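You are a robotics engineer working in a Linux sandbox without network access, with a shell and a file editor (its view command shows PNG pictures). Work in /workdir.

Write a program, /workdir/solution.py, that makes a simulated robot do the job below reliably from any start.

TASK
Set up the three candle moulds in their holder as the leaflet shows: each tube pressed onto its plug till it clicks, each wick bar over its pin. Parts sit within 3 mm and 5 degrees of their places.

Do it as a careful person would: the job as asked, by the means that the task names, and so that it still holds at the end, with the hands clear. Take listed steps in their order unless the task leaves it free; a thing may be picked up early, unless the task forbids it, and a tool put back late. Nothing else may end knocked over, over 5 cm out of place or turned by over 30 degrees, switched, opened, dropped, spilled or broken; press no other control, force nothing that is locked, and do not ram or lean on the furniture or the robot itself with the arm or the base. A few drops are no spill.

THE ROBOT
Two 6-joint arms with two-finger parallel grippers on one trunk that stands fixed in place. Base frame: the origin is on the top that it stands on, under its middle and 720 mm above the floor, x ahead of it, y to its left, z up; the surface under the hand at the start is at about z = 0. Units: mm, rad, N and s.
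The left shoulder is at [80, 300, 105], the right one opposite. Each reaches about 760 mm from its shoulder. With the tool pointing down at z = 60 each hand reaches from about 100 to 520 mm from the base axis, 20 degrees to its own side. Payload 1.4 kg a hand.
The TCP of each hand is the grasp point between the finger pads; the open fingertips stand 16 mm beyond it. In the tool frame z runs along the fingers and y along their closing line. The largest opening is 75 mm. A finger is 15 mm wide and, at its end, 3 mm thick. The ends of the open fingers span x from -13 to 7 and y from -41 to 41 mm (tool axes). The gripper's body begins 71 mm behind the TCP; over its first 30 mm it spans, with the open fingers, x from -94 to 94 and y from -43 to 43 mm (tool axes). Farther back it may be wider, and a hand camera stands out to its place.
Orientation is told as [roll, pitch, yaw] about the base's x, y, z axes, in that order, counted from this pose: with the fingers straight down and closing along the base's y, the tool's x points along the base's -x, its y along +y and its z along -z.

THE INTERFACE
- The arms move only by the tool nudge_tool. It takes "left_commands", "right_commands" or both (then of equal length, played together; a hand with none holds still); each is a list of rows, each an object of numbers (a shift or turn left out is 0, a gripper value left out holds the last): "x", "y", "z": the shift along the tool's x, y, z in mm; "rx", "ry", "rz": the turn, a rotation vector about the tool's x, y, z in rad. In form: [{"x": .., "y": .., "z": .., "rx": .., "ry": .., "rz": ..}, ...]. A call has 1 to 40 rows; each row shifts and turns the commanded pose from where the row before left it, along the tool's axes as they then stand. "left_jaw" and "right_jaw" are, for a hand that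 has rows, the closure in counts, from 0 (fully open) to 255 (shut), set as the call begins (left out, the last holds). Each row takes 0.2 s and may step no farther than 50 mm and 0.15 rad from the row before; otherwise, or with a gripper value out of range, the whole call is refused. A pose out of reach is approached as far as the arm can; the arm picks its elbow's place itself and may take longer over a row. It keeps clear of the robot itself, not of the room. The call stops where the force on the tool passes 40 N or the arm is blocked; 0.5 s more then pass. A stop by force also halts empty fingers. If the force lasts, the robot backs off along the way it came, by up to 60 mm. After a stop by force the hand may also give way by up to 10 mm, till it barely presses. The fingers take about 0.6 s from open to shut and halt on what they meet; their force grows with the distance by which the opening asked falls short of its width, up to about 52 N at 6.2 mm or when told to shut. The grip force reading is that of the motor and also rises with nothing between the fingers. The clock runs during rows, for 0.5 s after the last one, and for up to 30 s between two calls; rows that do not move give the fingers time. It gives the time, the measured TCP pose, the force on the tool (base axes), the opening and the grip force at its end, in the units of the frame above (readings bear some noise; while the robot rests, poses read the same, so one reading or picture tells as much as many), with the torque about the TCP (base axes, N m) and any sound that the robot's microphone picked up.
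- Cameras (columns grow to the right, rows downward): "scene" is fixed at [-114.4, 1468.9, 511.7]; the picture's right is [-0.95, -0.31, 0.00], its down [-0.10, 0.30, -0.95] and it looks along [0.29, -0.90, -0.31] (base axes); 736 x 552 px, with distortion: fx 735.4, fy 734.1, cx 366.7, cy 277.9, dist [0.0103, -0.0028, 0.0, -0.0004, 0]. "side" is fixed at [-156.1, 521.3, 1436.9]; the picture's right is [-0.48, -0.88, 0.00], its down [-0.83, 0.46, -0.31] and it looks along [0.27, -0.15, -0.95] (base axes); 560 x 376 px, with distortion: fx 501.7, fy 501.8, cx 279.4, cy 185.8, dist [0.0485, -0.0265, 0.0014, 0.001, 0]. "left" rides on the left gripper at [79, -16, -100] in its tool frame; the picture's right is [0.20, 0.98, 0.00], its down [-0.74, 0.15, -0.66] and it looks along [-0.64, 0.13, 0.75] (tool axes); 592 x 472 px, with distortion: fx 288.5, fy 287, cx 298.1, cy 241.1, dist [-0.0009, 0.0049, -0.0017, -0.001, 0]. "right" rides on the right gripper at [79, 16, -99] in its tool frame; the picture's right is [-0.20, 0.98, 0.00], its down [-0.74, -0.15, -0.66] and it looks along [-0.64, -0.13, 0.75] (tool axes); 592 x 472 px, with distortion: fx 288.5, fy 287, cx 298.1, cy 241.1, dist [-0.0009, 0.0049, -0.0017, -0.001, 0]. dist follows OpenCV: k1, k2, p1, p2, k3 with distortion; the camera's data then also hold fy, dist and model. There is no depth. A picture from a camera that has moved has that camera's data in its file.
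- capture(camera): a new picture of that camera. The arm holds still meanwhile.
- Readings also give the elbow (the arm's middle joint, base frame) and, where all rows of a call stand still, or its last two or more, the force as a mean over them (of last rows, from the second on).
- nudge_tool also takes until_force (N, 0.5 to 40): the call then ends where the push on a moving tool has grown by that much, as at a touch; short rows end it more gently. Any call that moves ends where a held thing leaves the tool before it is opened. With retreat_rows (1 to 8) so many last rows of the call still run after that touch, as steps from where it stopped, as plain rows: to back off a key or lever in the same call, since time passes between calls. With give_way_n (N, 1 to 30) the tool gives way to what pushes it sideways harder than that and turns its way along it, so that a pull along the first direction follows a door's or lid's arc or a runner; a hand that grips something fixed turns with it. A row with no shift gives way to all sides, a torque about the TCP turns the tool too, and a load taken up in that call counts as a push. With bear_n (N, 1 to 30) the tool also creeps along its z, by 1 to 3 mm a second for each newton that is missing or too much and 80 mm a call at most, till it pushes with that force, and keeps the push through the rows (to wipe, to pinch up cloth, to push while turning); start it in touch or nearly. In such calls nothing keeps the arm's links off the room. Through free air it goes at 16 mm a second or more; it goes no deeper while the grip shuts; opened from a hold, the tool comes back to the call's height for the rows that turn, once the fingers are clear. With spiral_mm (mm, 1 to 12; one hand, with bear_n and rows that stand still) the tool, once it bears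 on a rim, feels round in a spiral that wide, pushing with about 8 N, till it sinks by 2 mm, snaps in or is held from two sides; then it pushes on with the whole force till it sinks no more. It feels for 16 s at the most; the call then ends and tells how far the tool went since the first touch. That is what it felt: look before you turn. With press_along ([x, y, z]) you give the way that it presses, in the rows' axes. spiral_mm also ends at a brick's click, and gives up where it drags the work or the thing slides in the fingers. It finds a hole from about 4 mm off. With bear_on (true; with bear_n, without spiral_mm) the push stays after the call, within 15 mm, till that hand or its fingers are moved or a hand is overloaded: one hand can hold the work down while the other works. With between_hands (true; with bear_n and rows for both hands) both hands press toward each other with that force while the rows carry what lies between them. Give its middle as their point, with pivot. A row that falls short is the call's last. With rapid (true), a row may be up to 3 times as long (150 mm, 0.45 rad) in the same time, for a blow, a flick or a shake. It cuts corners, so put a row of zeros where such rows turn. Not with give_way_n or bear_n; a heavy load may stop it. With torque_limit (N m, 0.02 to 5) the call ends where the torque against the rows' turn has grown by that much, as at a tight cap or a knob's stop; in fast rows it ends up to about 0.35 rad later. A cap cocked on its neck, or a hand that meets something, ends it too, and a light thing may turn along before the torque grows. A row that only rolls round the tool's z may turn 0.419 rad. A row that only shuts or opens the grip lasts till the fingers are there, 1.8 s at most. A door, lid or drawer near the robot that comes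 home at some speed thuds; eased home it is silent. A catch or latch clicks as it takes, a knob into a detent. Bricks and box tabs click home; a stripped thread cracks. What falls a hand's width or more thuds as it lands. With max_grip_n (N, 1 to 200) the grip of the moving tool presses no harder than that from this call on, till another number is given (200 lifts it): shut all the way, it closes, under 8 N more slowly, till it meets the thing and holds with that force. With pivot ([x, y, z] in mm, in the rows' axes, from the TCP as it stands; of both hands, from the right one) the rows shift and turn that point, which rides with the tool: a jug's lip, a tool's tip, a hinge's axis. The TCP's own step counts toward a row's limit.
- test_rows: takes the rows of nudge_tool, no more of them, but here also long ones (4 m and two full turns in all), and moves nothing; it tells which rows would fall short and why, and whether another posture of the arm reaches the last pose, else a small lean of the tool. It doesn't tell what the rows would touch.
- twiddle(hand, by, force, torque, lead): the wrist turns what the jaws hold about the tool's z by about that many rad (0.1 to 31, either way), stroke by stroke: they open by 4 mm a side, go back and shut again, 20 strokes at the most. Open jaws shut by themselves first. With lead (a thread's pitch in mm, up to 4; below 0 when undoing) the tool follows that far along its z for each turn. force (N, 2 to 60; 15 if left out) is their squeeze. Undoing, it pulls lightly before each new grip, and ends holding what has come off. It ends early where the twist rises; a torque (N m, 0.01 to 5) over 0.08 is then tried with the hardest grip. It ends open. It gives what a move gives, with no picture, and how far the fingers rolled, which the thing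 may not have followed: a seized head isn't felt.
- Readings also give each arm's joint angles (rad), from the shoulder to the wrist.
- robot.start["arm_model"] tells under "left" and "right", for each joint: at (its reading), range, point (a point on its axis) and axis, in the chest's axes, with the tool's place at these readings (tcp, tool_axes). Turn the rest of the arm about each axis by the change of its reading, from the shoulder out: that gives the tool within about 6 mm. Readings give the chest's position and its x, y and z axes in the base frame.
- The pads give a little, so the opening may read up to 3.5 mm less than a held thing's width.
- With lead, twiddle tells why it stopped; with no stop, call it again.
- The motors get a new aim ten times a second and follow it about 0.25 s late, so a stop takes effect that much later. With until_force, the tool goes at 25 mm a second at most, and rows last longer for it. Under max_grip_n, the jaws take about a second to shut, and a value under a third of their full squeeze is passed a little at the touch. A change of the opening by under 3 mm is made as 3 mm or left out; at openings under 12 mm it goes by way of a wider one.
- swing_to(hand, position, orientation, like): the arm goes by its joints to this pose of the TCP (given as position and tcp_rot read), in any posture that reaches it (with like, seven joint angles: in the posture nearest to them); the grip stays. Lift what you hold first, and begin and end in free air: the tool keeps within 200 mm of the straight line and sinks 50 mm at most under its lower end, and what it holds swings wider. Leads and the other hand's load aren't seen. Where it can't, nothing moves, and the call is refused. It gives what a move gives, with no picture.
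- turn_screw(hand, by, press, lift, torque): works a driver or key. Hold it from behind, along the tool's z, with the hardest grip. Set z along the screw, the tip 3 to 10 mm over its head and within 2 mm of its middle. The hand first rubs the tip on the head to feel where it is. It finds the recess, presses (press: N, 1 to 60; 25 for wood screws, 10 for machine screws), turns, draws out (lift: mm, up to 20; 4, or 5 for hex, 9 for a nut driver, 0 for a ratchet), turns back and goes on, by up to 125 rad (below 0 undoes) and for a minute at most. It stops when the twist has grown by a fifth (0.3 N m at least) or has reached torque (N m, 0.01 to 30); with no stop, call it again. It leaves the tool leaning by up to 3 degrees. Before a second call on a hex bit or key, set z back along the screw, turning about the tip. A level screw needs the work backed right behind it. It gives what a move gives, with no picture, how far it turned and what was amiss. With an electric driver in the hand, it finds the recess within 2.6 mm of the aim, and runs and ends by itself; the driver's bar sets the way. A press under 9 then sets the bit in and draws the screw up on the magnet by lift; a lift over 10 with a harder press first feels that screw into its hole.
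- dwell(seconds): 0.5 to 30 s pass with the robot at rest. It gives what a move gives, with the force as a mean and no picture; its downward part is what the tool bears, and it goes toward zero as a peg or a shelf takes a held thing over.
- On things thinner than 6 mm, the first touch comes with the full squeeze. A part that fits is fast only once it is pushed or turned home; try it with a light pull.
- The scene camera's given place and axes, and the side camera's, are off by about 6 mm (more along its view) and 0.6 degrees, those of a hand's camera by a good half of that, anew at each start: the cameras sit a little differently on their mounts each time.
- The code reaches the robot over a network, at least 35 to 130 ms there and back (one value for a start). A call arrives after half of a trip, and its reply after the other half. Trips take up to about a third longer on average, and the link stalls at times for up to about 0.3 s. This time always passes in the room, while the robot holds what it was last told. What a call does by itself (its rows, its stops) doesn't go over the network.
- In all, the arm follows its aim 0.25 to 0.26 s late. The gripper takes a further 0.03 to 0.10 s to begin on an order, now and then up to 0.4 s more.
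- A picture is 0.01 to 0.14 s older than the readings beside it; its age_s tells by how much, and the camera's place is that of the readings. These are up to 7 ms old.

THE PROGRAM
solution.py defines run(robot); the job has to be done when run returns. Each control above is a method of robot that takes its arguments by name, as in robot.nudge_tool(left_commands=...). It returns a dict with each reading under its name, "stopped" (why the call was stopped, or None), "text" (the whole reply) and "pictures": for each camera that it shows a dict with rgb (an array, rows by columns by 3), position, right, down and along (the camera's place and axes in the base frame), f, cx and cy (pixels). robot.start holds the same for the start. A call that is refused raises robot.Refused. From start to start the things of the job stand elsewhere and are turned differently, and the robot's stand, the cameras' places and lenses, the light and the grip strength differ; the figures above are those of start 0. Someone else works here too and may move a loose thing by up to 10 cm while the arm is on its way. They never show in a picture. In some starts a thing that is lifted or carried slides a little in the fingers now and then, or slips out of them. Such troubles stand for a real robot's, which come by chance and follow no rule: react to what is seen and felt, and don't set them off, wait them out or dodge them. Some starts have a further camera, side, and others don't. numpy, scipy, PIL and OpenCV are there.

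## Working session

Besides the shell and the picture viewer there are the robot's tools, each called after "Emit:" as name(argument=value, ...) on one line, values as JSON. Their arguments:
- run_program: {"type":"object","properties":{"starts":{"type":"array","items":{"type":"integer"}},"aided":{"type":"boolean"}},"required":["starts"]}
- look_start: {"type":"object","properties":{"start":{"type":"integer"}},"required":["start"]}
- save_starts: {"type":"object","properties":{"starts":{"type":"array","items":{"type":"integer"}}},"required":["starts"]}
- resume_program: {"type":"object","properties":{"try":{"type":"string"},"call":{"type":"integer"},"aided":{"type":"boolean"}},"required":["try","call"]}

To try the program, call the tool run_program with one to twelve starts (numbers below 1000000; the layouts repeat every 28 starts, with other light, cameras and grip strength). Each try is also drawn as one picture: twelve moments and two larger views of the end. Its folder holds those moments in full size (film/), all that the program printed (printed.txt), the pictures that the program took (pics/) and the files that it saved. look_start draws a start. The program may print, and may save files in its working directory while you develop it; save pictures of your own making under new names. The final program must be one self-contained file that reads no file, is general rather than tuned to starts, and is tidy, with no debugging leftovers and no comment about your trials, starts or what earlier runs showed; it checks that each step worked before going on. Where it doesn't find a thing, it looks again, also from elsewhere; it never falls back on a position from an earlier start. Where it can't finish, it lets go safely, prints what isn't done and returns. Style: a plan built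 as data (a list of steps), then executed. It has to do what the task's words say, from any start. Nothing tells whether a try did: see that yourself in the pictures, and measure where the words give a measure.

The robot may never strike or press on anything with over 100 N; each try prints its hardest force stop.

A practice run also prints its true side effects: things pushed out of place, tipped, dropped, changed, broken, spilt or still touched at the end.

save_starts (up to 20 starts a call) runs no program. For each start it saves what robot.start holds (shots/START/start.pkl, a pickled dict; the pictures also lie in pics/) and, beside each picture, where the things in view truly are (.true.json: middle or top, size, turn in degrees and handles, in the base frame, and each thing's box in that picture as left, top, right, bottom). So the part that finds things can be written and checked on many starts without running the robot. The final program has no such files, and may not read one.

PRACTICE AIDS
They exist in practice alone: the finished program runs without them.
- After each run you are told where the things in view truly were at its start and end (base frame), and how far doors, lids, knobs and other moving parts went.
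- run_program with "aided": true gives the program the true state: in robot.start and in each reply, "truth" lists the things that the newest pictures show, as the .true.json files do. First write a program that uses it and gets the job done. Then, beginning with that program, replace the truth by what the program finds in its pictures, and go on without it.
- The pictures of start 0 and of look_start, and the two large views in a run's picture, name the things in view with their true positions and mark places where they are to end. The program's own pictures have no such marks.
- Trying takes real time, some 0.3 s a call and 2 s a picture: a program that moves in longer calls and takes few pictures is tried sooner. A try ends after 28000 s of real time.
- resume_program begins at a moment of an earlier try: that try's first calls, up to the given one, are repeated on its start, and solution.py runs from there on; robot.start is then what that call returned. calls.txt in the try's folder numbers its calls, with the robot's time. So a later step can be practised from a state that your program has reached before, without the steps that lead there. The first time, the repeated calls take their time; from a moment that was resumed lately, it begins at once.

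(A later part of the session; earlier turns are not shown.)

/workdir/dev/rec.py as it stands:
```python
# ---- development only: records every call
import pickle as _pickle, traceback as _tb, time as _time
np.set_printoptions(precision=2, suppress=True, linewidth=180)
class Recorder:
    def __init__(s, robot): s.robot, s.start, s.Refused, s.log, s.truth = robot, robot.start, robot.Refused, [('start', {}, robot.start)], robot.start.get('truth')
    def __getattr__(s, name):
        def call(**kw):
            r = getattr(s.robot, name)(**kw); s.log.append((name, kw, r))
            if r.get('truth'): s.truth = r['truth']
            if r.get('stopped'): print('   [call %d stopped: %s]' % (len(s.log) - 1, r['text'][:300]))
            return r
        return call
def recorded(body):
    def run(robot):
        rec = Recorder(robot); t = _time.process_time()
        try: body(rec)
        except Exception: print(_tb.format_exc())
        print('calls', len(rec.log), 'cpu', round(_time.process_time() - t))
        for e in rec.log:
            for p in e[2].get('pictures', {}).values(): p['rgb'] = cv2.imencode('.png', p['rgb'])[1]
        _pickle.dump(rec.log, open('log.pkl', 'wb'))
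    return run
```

View /workdir/pics/a.png

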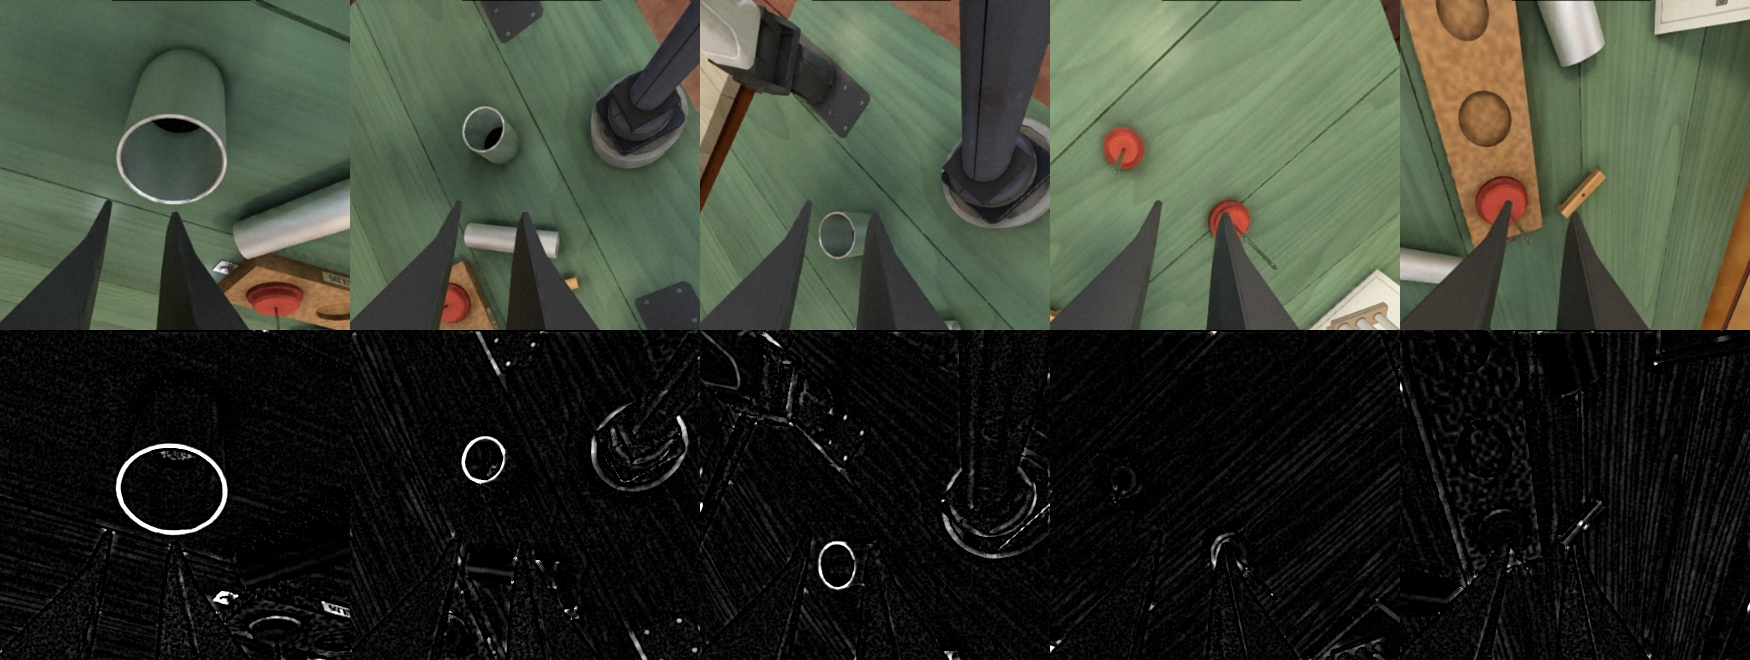

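```bash
cd /workdir && ls -la . src dev runs && wc -l src/*.py dev/*.py && cat dev/mk.sh
```

```text
.:
total 108
drwxr-xr-x  8 agent agent  4096 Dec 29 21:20 .
drwxr-xr-x 22 root  root   4096 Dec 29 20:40 ..
drwxr-xr-x  2 agent agent  4096 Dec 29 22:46 dev
drwxr-xr-x  2 agent agent  4096 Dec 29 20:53 pics
drwxr-xr-x 25 agent agent  4096 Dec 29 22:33 runs
drwxr-xr-x 32 agent agent  4096 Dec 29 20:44 shots
-rw-r--r--  1 agent agent 77284 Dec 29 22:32 solution.py
drwxr-xr-x  2 agent agent  4096 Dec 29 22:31 src
drwxr-xr-x  3 agent agent  4096 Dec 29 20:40 start0

dev:
total 260
drwxr-xr-x 2 agent agent  4096 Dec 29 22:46 .
drwxr-xr-x 8 agent agent  4096 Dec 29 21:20 ..
-rw-r--r-- 1 agent agent 73759 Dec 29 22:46 _all.py
-rw-r--r-- 1 agent agent   512 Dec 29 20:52 crop.py
-rw-r--r-- 1 agent agent  1283 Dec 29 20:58 ex1.py
-rw-r--r-- 1 agent agent  2181 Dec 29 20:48 exlib.py
-rw-r--r-- 1 agent agent  3307 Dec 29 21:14 fing.py
-rw-r--r-- 1 agent agent 14831 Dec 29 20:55 fit5.pkl
-rw-r--r-- 1 agent agent  1146 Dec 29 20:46 k0.py
-rw-r--r-- 1 agent agent  2804 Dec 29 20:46 kin.py
-rw-r--r-- 1 agent agent  1881 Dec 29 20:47 kin_core.py
-rw-r--r-- 1 agent agent  4405 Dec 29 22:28 ld.py
-rwxr-xr-x 1 agent agent   134 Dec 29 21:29 mk.sh
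-rw-r--r-- 1 agent agent 50427 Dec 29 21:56 obs.pkl
-rw-r--r-- 1 agent agent  1007 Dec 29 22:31 p1.py
-rw-r--r-- 1 agent agent   327 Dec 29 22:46 pics.py
-rw-r--r-- 1 agent agent  1110 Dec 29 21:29 rec.py
-rw-r--r-- 1 agent agent   549 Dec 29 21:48 s1.py
-rw-r--r-- 1 agent agent  1008 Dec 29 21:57 s2.py
-rw-r--r-- 1 agent agent  1133 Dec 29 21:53 s3.py
-rw-r--r-- 1 agent agent  1066 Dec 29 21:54 s4.py
-rw-r--r-- 1 agent agent  2039 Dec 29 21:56 s5.py
-rw-r--r-- 1 agent agent  2164 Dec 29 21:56 s6.py
-rw-r--r-- 1 agent agent   733 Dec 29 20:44 sheet.py
-rw-r--r-- 1 agent agent   449 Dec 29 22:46 t.py
-rw-r--r-- 1 agent agent   825 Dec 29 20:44 tab.py
-rw-r--r-- 1 agent agent  7744 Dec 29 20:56 vis0.py
-rw-r--r-- 1 agent agent   764 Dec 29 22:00 x1.py
-rw-r--r-- 1 agent agent  2472 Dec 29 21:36 x2.py
-rw-r--r-- 1 agent agent  2415 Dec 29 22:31 x3.py

runs:
total 100
drwxr-xr-x 25 agent agent 4096 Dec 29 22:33 .
drwxr-xr-x  8 agent agent 4096 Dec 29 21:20 ..
drwxr-xr-x  3 agent agent 4096 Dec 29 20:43 002_start1
drwxr-xr-x  4 agent agent 4096 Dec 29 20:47 004_start4
drwxr-xr-x  4 agent agent 4096 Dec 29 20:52 005_start4
drwxr-xr-x  4 agent agent 4096 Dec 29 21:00 006_start4
drwxr-xr-x  4 agent agent 4096 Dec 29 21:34 007_start4
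drwxr-xr-x  4 agent agent 4096 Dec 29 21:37 008_start4
drwxr-xr-x  4 agent agent 4096 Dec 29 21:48 009_start0
drwxr-xr-x  4 agent agent 4096 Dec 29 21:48 009_start3
drwxr-xr-x  4 agent agent 4096 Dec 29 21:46 009_start4
drwxr-xr-x  4 agent agent 4096 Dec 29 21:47 009_start6
drwxr-xr-x  4 agent agent 4096 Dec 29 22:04 010_start0
drwxr-xr-x  4 agent agent 4096 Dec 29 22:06 010_start1
drwxr-xr-x  4 agent agent 4096 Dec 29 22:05 010_start10
drwxr-xr-x  4 agent agent 4096 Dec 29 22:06 010_start11
drwxr-xr-x  4 agent agent 4096 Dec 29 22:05 010_start2
drwxr-xr-x  4 agent agent 4096 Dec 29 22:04 010_start3
drwxr-xr-x  4 agent agent 4096 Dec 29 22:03 010_start36
drwxr-xr-x  4 agent agent 4096 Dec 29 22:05 010_start4
drwxr-xr-x  4 agent agent 4096 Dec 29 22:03 010_start5
drwxr-xr-x  4 agent agent 4096 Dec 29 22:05 010_start6
drwxr-xr-x  4 agent agent 4096 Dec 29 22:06 010_start7
drwxr-xr-x  4 agent agent 4096 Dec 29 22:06 010_start9
drwxr-xr-x  4 agent agent 4096 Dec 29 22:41 011_start0

src:
total 104
drwxr-xr-x 2 agent agent  4096 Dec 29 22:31 .
drwxr-xr-x 8 agent agent  4096 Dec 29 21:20 ..
-rw-r--r-- 1 agent agent  5310 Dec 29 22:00 a_geometry.py
-rw-r--r-- 1 agent agent  6185 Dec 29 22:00 b_robot.py
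-rw-r--r-- 1 agent agent  7860 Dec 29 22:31 c_things.py
-rw-r--r-- 1 agent agent 12842 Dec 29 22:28 d_vision.py
-rw-r--r-- 1 agent agent  6774 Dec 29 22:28 e_arm.py
-rw-r--r-- 1 agent agent  8234 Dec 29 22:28 f_scene.py
-rw-r--r-- 1 agent agent  5693 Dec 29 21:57 g_survey.py
-rw-r--r-- 1 agent agent 10856 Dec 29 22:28 h_survey.py
-rw-r--r-- 1 agent agent  4883 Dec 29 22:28 i_planner.py
-rw-r--r-- 1 agent agent  5122 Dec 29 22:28 j_handling.py
   154 src/a_geometry.py
   119 src/b_robot.py
   170 src/c_things.py
   226 src/d_vision.py
   140 src/e_arm.py
   153 src/f_scene.py
   112 src/g_survey.py
   196 src/h_survey.py
    89 src/i_planner.py
   106 src/j_handling.py
  1465 dev/_all.py
     9 dev/crop.py
    24 dev/ex1.py
    36 dev/exlib.py
    54 dev/fing.py
    24 dev/k0.py
    55 dev/kin.py
    38 dev/kin_core.py
    81 dev/ld.py
    19 dev/p1.py
     4 dev/pics.py
    22 dev/rec.py
    13 dev/s1.py
    14 dev/s2.py
    22 dev/s3.py
    21 dev/s4.py
    29 dev/s5.py
    33 dev/s6.py
    16 dev/sheet.py
     8 dev/t.py
     8 dev/tab.py
   131 dev/vis0.py
    10 dev/x1.py
    36 dev/x2.py
    39 dev/x3.py
  3676 total
#!/bin/sh
cd /workdir; cat src/*.py dev/rec.py dev/$1.py > solution.py; python3 -c "import ast;ast.parse(open('solution.py').read())"
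```

```bash
cd /workdir && cat src/a_geometry.py src/b_robot.py src/c_things.py
```

```text
"""Sets up three candle moulds: plugs into the holder, tubes onto the plugs, bars over the pins.

Lengths are in mm and angles in rad.  A pose is a 4 x 4 matrix; most functions also take stacks of them.
"""
import contextlib
import copy
import itertools
from collections import namedtuple

import cv2
import numpy as np
from scipy.sparse.csgraph import dijkstra
from scipy.spatial.transform import Rotation

DEG = np.pi / 180
X, Y, Z = range(3)


class Trouble(Exception):
    """A step did not work out, but may do so when it is tried afresh."""


class NoWay(Trouble):
    """An arm cannot get to a posture; it has not moved."""


# ---------------------------------------------------------------- geometry

def shift(x=0., y=0., z=0.):
    offset = np.stack(np.broadcast_arrays(x, y, z), -1)
    pose = np.tile(np.eye(4), offset.shape[:-1] + (1, 1))
    pose[..., :3, 3] = offset
    return pose


def turn(axis, angle):
    pose = np.tile(np.eye(4), np.shape(angle) + (1, 1))
    i, j = (axis + 1) % 3, (axis + 2) % 3
    pose[..., i, i] = pose[..., j, j] = np.cos(angle)
    pose[..., j, i] = np.sin(angle)
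    pose[..., i, j] = -np.sin(angle)
    return pose


def twist(motion):
    """The pose that a shift and a rotation vector stand for."""
    pose = shift(*np.moveaxis(np.asarray(motion, float)[..., :3], -1, 0))
    pose[..., :3, :3] = Rotation.from_rotvec(np.asarray(motion, float)[..., 3:]).as_matrix()
    return pose


def untwist(pose):
    return np.concatenate([pose[..., :3, 3], Rotation.from_matrix(pose[..., :3, :3]).as_rotvec()], -1)


inverse = np.linalg.inv


def apply(pose, points):
    return points @ np.swapaxes(pose[..., :3, :3], -1, -2) + pose[..., None, :3, 3]


def length(vector):
    return np.linalg.norm(vector, axis=-1)


def unit(vector):
    return vector / np.maximum(length(vector), 1e-9)[..., None]


def apart(a, b):
    """Distance between the origins of two poses."""
    return length(a[..., :3, 3] - b[..., :3, 3])


def between(a, b, shares):
    """Poses on the straight way from a to b."""
    return a @ twist(np.outer(shares, untwist(inverse(a) @ b)))


def least_squares(residual, start, spread, softness, rounds=4):
    """Robust Gauss-Newton with a zero-mean prior.  Gives the solution and the information in the data."""
    x = np.array(start, float)
    for _ in range(rounds):
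        r = residual(x)
        slope = np.array([(residual(x + step) - r) / 1e-4 for step in 1e-4 * np.eye(len(x))]).T
        weight = 1 / (1 + (r / softness) ** 2)
        information = slope.T @ (slope * weight[:, None])
        x -= np.linalg.solve(information + np.diag(spread ** -2.), slope.T @ (weight * r) + x / spread ** 2)
    return x, information


class Solid(namedtuple('Solid', 'pose half')):
    """A box (three half sizes) or a cylinder about z (radius and half height)."""

    def at(self, pose):
        return Solid(pose @ self.pose, self.half)

    def distance(self, points):
        x, y, z = np.moveaxis(np.abs((points - self.pose[:3, 3]) @ self.pose[:3, :3]), -1, 0)
        reach = (x, y, z) if len(self.half) == 3 else (np.sqrt(x * x + y * y), z)
        over = [r - h for r, h in zip(reach, self.half)]
        return np.sqrt(sum(np.maximum(o, 0) ** 2 for o in over)) + np.minimum(np.maximum.reduce(over), 0)

    def corners(self):
        """Points whose convex hull is the solid."""
        if len(self.half) == 3:
            return apply(self.pose, np.array(list(itertools.product((-1, 1), repeat=3))) * self.half)
        radius, height = self.half
        return apply(self.pose, np.vstack([ring(radius, z, 24)[:, 0] for z in (-height, height)]))


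def box(low, high):
    return Solid(shift(*np.add(low, high) / 2), np.subtract(high, low) / 2)


def cylinder(radius, bottom, top):
    return Solid(shift(z=(bottom + top) / 2), (radius, (top - bottom) / 2))


def segment(a, b, count):
    """Samples of a straight edge: for each a point and, a short way along the edge, a second one."""
    a, b = np.array(a, float), np.array(b, float)
    points = a + (np.arange(count)[:, None] + .5) / count * (b - a)
    return np.stack([points, points + .2 * unit(b - a)], 1)


def ring(radius, z, count):
    """Samples of a circular edge about the z axis, in the form that segment gives."""
    angle = np.arange(count)[:, None] * 2 * np.pi / count + np.array([0, .01])
    return np.stack([radius * np.cos(angle), radius * np.sin(angle), 0 * angle + z], -1)


def beads(a, b, radius, count):
    """A row of spheres (x, y, z, radius)."""
    return np.c_[np.linspace(a, b, count), np.full(count, radius)]


def hoop(radius, z, thickness):
    """Spheres on a circle about the z axis."""
    return np.c_[ring(radius, z, 12)[:, 0], np.full(12, thickness)]


def narrow(room, frames, spheres, solids):
    """Lowers room to the gaps between spheres that ride on these frames and solids, each with an allowance."""
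    middle = spheres[:, :3].mean(0)
    reach = np.max(length(spheres[:, :3] - middle) + spheres[:, 3])
    centres, hubs = apply(frames, spheres[:, :3]), apply(frames, middle[None])[:, 0]
    for solid, allowance in solids:
        near = solid.distance(hubs) - reach - allowance < room
        if near.any():
            room[near] = np.minimum(room[near], (solid.distance(centres[near]) - spheres[:, 3]).min(1) - allowance)


# ---------------------------------------------------------------- the robot's build

SIDES = {'left': 1, 'right': -1}
ARM_BASE = np.array([60., 300., 105.])
SHOULDER, UPPER_ARM, FOREARM, WRIST = 20., 264.05, np.array([245., 0., 60.]), 74.
TOOL = np.array([44., 0., 166.3])
DOWN = turn(Y, np.pi)
JOINT_LOW = np.array([-2.583, -1.535, .035, -1.535, .2, -2.059])
JOINT_HIGH = np.array([3.019, 2.059, 3.054, 1.535, 2.94, 2.059])
STIFFNESS = np.array([80., 80., 80., 10., 10., 10.])  # N m per rad
FRICTION = np.array([.25, .65, .55, .55, .4, .5]) * DEG  # by how much a joint trails its aim
MASSES = [(1, (0, 0, 132), 1.4), (2, (130, 0, 50), 1.), (4, (0, 0, 0), .5), (5, (-40, 0, -105), .9)]  # link, place, kg
WIDEST = 75.


def links(side, q):
    """The frames of the six links; the last one is the tool's."""
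    q = np.moveaxis(q, -1, 0)
    steps = [shift(*ARM_BASE * (1, side, 1)) @ turn(Z, -side * q[0]),
             shift(SHOULDER) @ turn(Y, q[1]),
             shift(z=UPPER_ARM) @ turn(Y, q[2] - np.pi / 2),
             shift(*FOREARM) @ turn(Y, q[3] - np.pi / 2),
             shift(z=-WRIST) @ turn(X, side * (q[4] - np.pi / 2)),
             turn(Z, side * q[5]) @ DOWN @ shift(*TOOL)]
    return list(itertools.accumulate(steps, np.matmul))


def joints_for(side, tool):
    """Joint angles for tool poses; NaN where they are out of reach."""
    x, y, z = np.moveaxis(tool[..., :3, 3] - tool[..., :3, :3] @ TOOL - ARM_BASE * (1, side, 1), -1, 0)
    heading = np.arctan2(y, x)
    local = turn(Z, -heading) @ tool @ DOWN
    pitch = np.arctan2(local[..., 0, 2], local[..., 2, 2])
    lean = np.arcsin(np.clip(-local[..., 1, 2], -1, 1))
    roll = np.arctan2(local[..., 1, 0], local[..., 1, 1])
    out, up = np.hypot(x, y) - SHOULDER + WRIST * np.sin(pitch), z + WRIST * np.cos(pitch)
    fore = length(FOREARM)
    cosine = (out ** 2 + up ** 2 - UPPER_ARM ** 2 - fore ** 2) / (2 * UPPER_ARM * fore)
    bend = np.arccos(np.where(np.abs(cosine) < 1, cosine, np.nan))
    shoulder = np.arctan2(out, up) - np.arctan2(fore * np.sin(bend), UPPER_ARM + fore * np.cos(bend))
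    elbow = bend + np.arctan2(FOREARM[Z], FOREARM[X])
    return np.stack([-side * heading, shoulder, elbow, pitch + np.pi - shoulder - elbow,
                     np.pi / 2 + side * lean, side * roll], -1)


def joint_axes(side, frames):
    """A point on each joint's axis, and the axis."""
    points = np.stack([frame[..., :3, 3] for frame in frames[:5] + frames[4:5]], -2)
    columns = [(Z, -side), (Y, 1), (Y, 1), (Y, 1), (X, side), (Z, -side)]
    return points, np.stack([sign * frame[..., :3, axis] for frame, (axis, sign) in zip(frames, columns)], -2)


def joint_torques(side, frames, point, force):
    """Torques (N m) about the joints from a force (N) at a point."""
    origins, axes = joint_axes(side, frames)
    return np.sum(np.cross(point[..., None, :] - origins, force) * axes, -1) / 1000


def weight_torques(side, q):
    frames = links(side, q)
    return sum(joint_torques(side, frames, (frames[link] @ shift(*place))[..., :3, 3], (0, 0, -9.81 * mass))
               * (np.arange(6) <= link) for link, place, mass in MASSES)


def finger_spheres(opening):
    """Small spheres that cover both fingers; rows give depth, back edge and thickness."""
    rows = [(14.5, -5, 3), (8, -12, 4), (0, -19, 5.5), (-9, -28, 7), (-19, -37, 11), (-31, -49, 16), (-44, -62, 22), (-57, -82, 25)]
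    one = np.vstack([beads((6.5 - t / 2, opening / 2 + t / 2, z), (back + t / 2, opening / 2 + t / 2, z), t / 2,
                           int((6.5 - back) / (t + 3)) + 2) for z, back, t in rows])
    return np.vstack([one, one * (1, -1, 1, 1)])


def hand_spheres(side):
    """The gripper's body, its motor and the camera on its stalk, in the tool's frame."""
    return np.vstack([beads((-76, y, -84), (-11, y, -84), 22, 3) for y in (-26, 0, 26)]
                     + [beads((-44, 0, -120), (-44, 0, -165), 35, 3), beads((-5, 0, -116), (62, -14 * side, -118), 11, 5),
                        [(86, -17 * side, -108, 19)]])


LINK_SPHERES = {1: beads((0, 0, 0), (0, 0, UPPER_ARM), 42, 7),
                2: np.vstack([[(18, 0, 38, 44)], beads((55, 0, 60), (245, 0, 60), 38, 6)]),
                3: beads((0, 0, -45), (66, 0, -70), 37, 3)}
LINK_BOXES = [(1, box((-38, -42, -35), (38, 42, UPPER_ARM + 40))), (2, box((-30, -40, 20), (280, 40, 98))),
              (3, box((-35, -36, -110), (102, 36, 0))), (5, box((-98, -64, -200), (10, 64, 16))),
              (5, box((0, -34, -130), (104, 34, -90)))]
MAST = [cylinder(57, 0, 44), cylinder(42, 44, 130), cylinder(27, 0, 900).at(shift(z=110) @ turn(Y, -.273))]


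def arm_foot(side):
    place = shift(ARM_BASE[X], side * ARM_BASE[Y])
    return [cylinder(48, 0, 125).at(place), box((-38, -102, 0), (38, 102, 10)).at(place)]


def gripper_hulls(opening):
    """Convex shapes, in the tool's frame, that cover what the gripper hides from its own camera."""
    cuts = [[(x, opening / 2 + y, z) for x in (6.3, back) for y in (0, thickness)]
            for z, back, thickness in [(16, -7, 3), (-10, -29, 7.4), (-54, -72, 26), (-69, -90, 26)]]
    fingers = [np.array(a + b) * (1, sign, 1) for a, b in zip(cuts, cuts[1:]) for sign in (-1, 1)]
    return fingers + [box((-94, -46, -112), (9, 46, -60)).corners()]


def camera_mount(side):
    """Where the hand's camera is meant to sit in the tool's frame."""
    right, along = np.array([.2032 * side, .9791, 0]), np.array([-.6429, .1335 * side, .7542])
    mount = shift(79., -16.4 * side, -99.3)
    mount[:3, :3] = Rotation.from_matrix(np.transpose([right, np.cross(along, right), along])).as_matrix()
    return mount


def finger_outline(opening):
    """Samples of the edges that the fingers show to the hand's camera, in the tool's frame."""
    outer = [(5.8, 3.3, 13), (5.8, 5.6, 0), (5.8, 7.4, -10), (5.8, 10.6, -18), (5.8, 17.8, -35), (5.8, 24.8, -52)]
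    inner = [(-8.8, .2, 13), (-14.4, .2, 7), (-24.7, .6, -5), (-38.4, 1.5, -20), (-51.8, 2.4, -35)]
    tip = [(4.2, .7, 18.6), (4.2, 1.8, 18.6)]
    one = np.vstack([segment(a, b, 6) for line in (outer, inner, tip) for a, b in zip(line, line[1:])])
    one += (0, opening / 2, 0)
    return np.vstack([one, one * (1, -1, 1)])


# ---------------------------------------------------------------- the things on the table

Mould = namedtuple('Mould', 'name bar_name pocket_x plug_radius tube_length')
MOULDS = [Mould('slim', 'short', 85., 20., 130.), Mould('middle', 'middle', 0., 25., 100.),
          Mould('stout', 'long', -90., 30., 70.)]
HOLDER_TOP, POCKET_FLOOR = 22., 12.
FLANGE, SPIGOT, PIN_RADIUS, PIN_OVER_TUBE = 13., 23., 1.5, 24.
BAR_WIDTH, BAR_HEIGHT, BAR_FOOT = 14., 17., 7.
TABLE, RED, WOOD, GREY = range(4)  # the colours that are told apart


def box_edges(low, high, counts):
    """Samples of a box's edges; counts gives their number along x, y and z."""
    corners = np.array(list(itertools.product(*zip(low, high))), float)
    return np.vstack([segment(a, b, counts[np.argmax(a != b)])
                      for a, b in itertools.combinations(corners, 2) if np.sum(a != b) == 1])


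def flanks(radius, bottom, top, eye, count):
    """Samples of the two lines where the side of a cylinder turns away from the eye."""
    half = np.arccos(min(1, radius / np.hypot(eye[X], eye[Y])))
    angles = np.arctan2(eye[Y], eye[X]) + np.array([-half, half])
    return np.vstack([segment((x, y, bottom), (x, y, top), count)
                      for x, y in zip(radius * np.cos(angles), radius * np.sin(angles))])


class Thing:
    """Its shape is given in its own frame: solids that fill it, and the edges that an eye may see."""
    pose = None

    def solids_at(self, pose=None):
        return [solid.at(self.pose if pose is None else pose) for solid in self.solids]

    def hull(self):
        """Points whose convex hull is the patch of its colour."""
        return np.vstack([solid.corners() for solid in self.solids if min(solid.half) > PIN_RADIUS])


class Holder(Thing):
    """The origin lies under the middle pocket, and x points to the slim one."""
    name, colour = 'holder', WOOD
    low, high = (-140, -45, 0), (130, 45, HOLDER_TOP)
    solids = [box(low, high)]

    def edges(self, eye):
        rims = [ring(mould.plug_radius + 1, HOLDER_TOP, 40) + (mould.pocket_x, 0, 0) for mould in MOULDS]
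        return np.vstack([box_edges(self.low, self.high, (44, 18, 4))] + rims)


class Leaflet(Thing):
    """A board that leans back on a foot; it faces along its -y."""
    name, colour = 'leaflet', GREY
    slope = np.arctan2(265, 136)
    solids = [box((-210, 0, -25), (210, 298, 0)).at(shift(y=-96) @ turn(X, slope)), box((-210, -20, 0), (210, 97, 130))]


class Part(Thing):
    """A loose part.  While it is held, grip is its pose in the tool's frame.

    rests are the ways in which it may lie on the table, and turns the motions that leave it looking the same.
    holds are poses of the tool in its frame; each has a cost, and a further one for putting the part in its seat.
    """
    grip, is_round = None, True

    def __init__(self, mould):
        self.mould, self.tube_radius = mould, mould.plug_radius - 2.5

    def set_holds(self, heights, tilts, ahead):
        """The fingers close on its z axis, this far beyond the TCP, and lean away from the camera by the tilt."""
        height, tilt = np.array(list(itertools.product(heights, tilts))).T
        holds = shift(z=height) @ turn(Y, -tilt * DEG) @ DOWN @ shift(z=-ahead)
        room = np.full(len(holds), 50.)
        for side in SIDES.values():
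            narrow(room, holds, hand_spheres(side), [(solid, 0) for solid in self.solids])
        self.holds = holds[room > 3]
        self.hold_costs, self.seat_costs = self.judge(height[room > 3], tilt[room > 3])

    def spheres(self, pose):
        return np.c_[apply(pose, self.beads[:, :3]), self.beads[:, 3]]

    def shows_heading(self, pose):
        """Whether a turn about the vertical changes it."""
        return not self.is_round or abs(pose[Z, Z]) < .9

    def rested(self, pose):
        """The nearest pose in which it rests on the table."""
        rest = max(self.rests, key=lambda each: -abs(abs(each[Z, Z]) - abs(pose[Z, Z])))
        axis = Z if self.is_round else X
        heading = np.arctan2(pose[Y, axis], pose[X, axis]) if self.shows_heading(rest) else 0.
        return shift(*pose[:2, 3]) @ turn(Z, heading) @ rest


def only(allowed, cost):
    return np.where(allowed, cost, np.inf)


class Plug(Part):
    """The origin is the middle of its underside, and z runs up the pin."""
    colour, width = RED, 2 * PIN_RADIUS
    turns = turn(Z, np.arange(0, 360, 15) * DEG)

    def __init__(self, mould):
        super().__init__(mould)
        self.name = f'{mould.name} plug'
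        self.height = FLANGE + mould.tube_length + PIN_OVER_TUBE
        radius = mould.plug_radius
        self.solids = [cylinder(radius, 0, FLANGE), cylinder(radius - 4.5, FLANGE, 20), cylinder(radius - 6, 20, SPIGOT),
                       cylinder(PIN_RADIUS, SPIGOT, self.height)]
        self.beads = np.vstack([hoop(radius - 8, 10, 11), beads((0, 0, 20), (0, 0, self.height), 4, 20)])
        self.rests = [np.eye(4)]
        self.set_holds(self.height - np.array([15, 35, 55]), range(-50, 81, 10), 0)

    def judge(self, height, tilt):
        return height / 40, only((tilt > -35) & (tilt < 45), np.abs(tilt - 12) / 12)

    def edges(self, eye):
        radius = self.mould.plug_radius
        return np.vstack([ring(radius, 1, 48), ring(radius, FLANGE, 48), ring(radius - 4.5, 20, 48),
                          flanks(radius, 2, FLANGE - 1, eye, 5), flanks(PIN_RADIUS, 30, self.height - 8, eye, 20)])


class Tube(Part):
    """The origin is its middle, and z is its axis."""
    colour = GREY
    turns = np.vstack([Plug.turns, Plug.turns @ DOWN])

    def __init__(self, mould):
        super().__init__(mould)
        self.name = f'{mould.name} tube'
        self.width, self.half = 2 * self.tube_radius, mould.tube_length / 2
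        self.solids = [cylinder(self.tube_radius, -self.half, self.half)]
        self.beads = np.vstack([hoop(self.tube_radius - 6, z, 8) for z in np.linspace(5 - self.half, self.half - 5, 9)])
        self.rests = [shift(z=self.half), shift(z=self.tube_radius) @ turn(Y, np.pi / 2)]
        self.set_holds(np.arange(self.half - 16, -4, -11.), [t for t in range(-90, 91, 8)], 5)

    def judge(self, height, tilt):
        return np.abs(height) / 40, only((tilt > 0) & (tilt < 40) & (self.half - height < 52), np.abs(tilt - 14) / 6)

    def edges(self, eye):
        return np.vstack([ring(self.tube_radius, z, 56) for z in (-self.half, self.half)]
                         + [flanks(self.tube_radius, 2 - self.half, self.half - 2, eye, 30)])


class Bar(Part):
    """The origin lies under the hole, level with the soles of its feet, and x runs along it."""
    colour, width, is_round = WOOD, BAR_WIDTH, False
    turns = turn(Z, np.array([0, np.pi]))

    def __init__(self, mould):
        super().__init__(mould)
        self.name = f'{mould.bar_name} bar'
        x, y = self.tube_radius + 9.5, BAR_WIDTH / 2
        self.solids = [box((-x, -y, BAR_FOOT), (x, y, BAR_HEIGHT)),
                       box((-x, -y, 0), (8 - x, y, BAR_FOOT)), box((x - 8, -y, 0), (x, y, BAR_FOOT))]
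        self.beads = beads((6 - x, 0, 9), (x - 6, 0, 9), 11, 8)
        self.rests = [np.eye(4)]
        profile = [(-x, 0), (-x, BAR_HEIGHT), (x, BAR_HEIGHT), (x, 0), (x - 8, 0), (x - 8, BAR_FOOT), (8 - x, BAR_FOOT), (8 - x, 0)]
        lines = [((a[0], side, a[1]), (b[0], side, b[1])) for side in (-y, y) for a, b in zip(profile, np.roll(profile, 1, 0))]
        lines += [((a[0], -y, a[1]), (a[0], y, a[1])) for a in profile[:4]]
        self.samples = np.vstack([segment(a, b, int(length(np.subtract(a, b)) ** .5 * 2)) for a, b in lines]
                                 + [ring(2.3, BAR_HEIGHT, 12)])
        self.set_holds([15], range(-30, 56, 5), 10)

    def judge(self, height, tilt):
        return np.abs(tilt - 10) / 15, 0 * tilt

    def edges(self, eye):
        return self.samples
```

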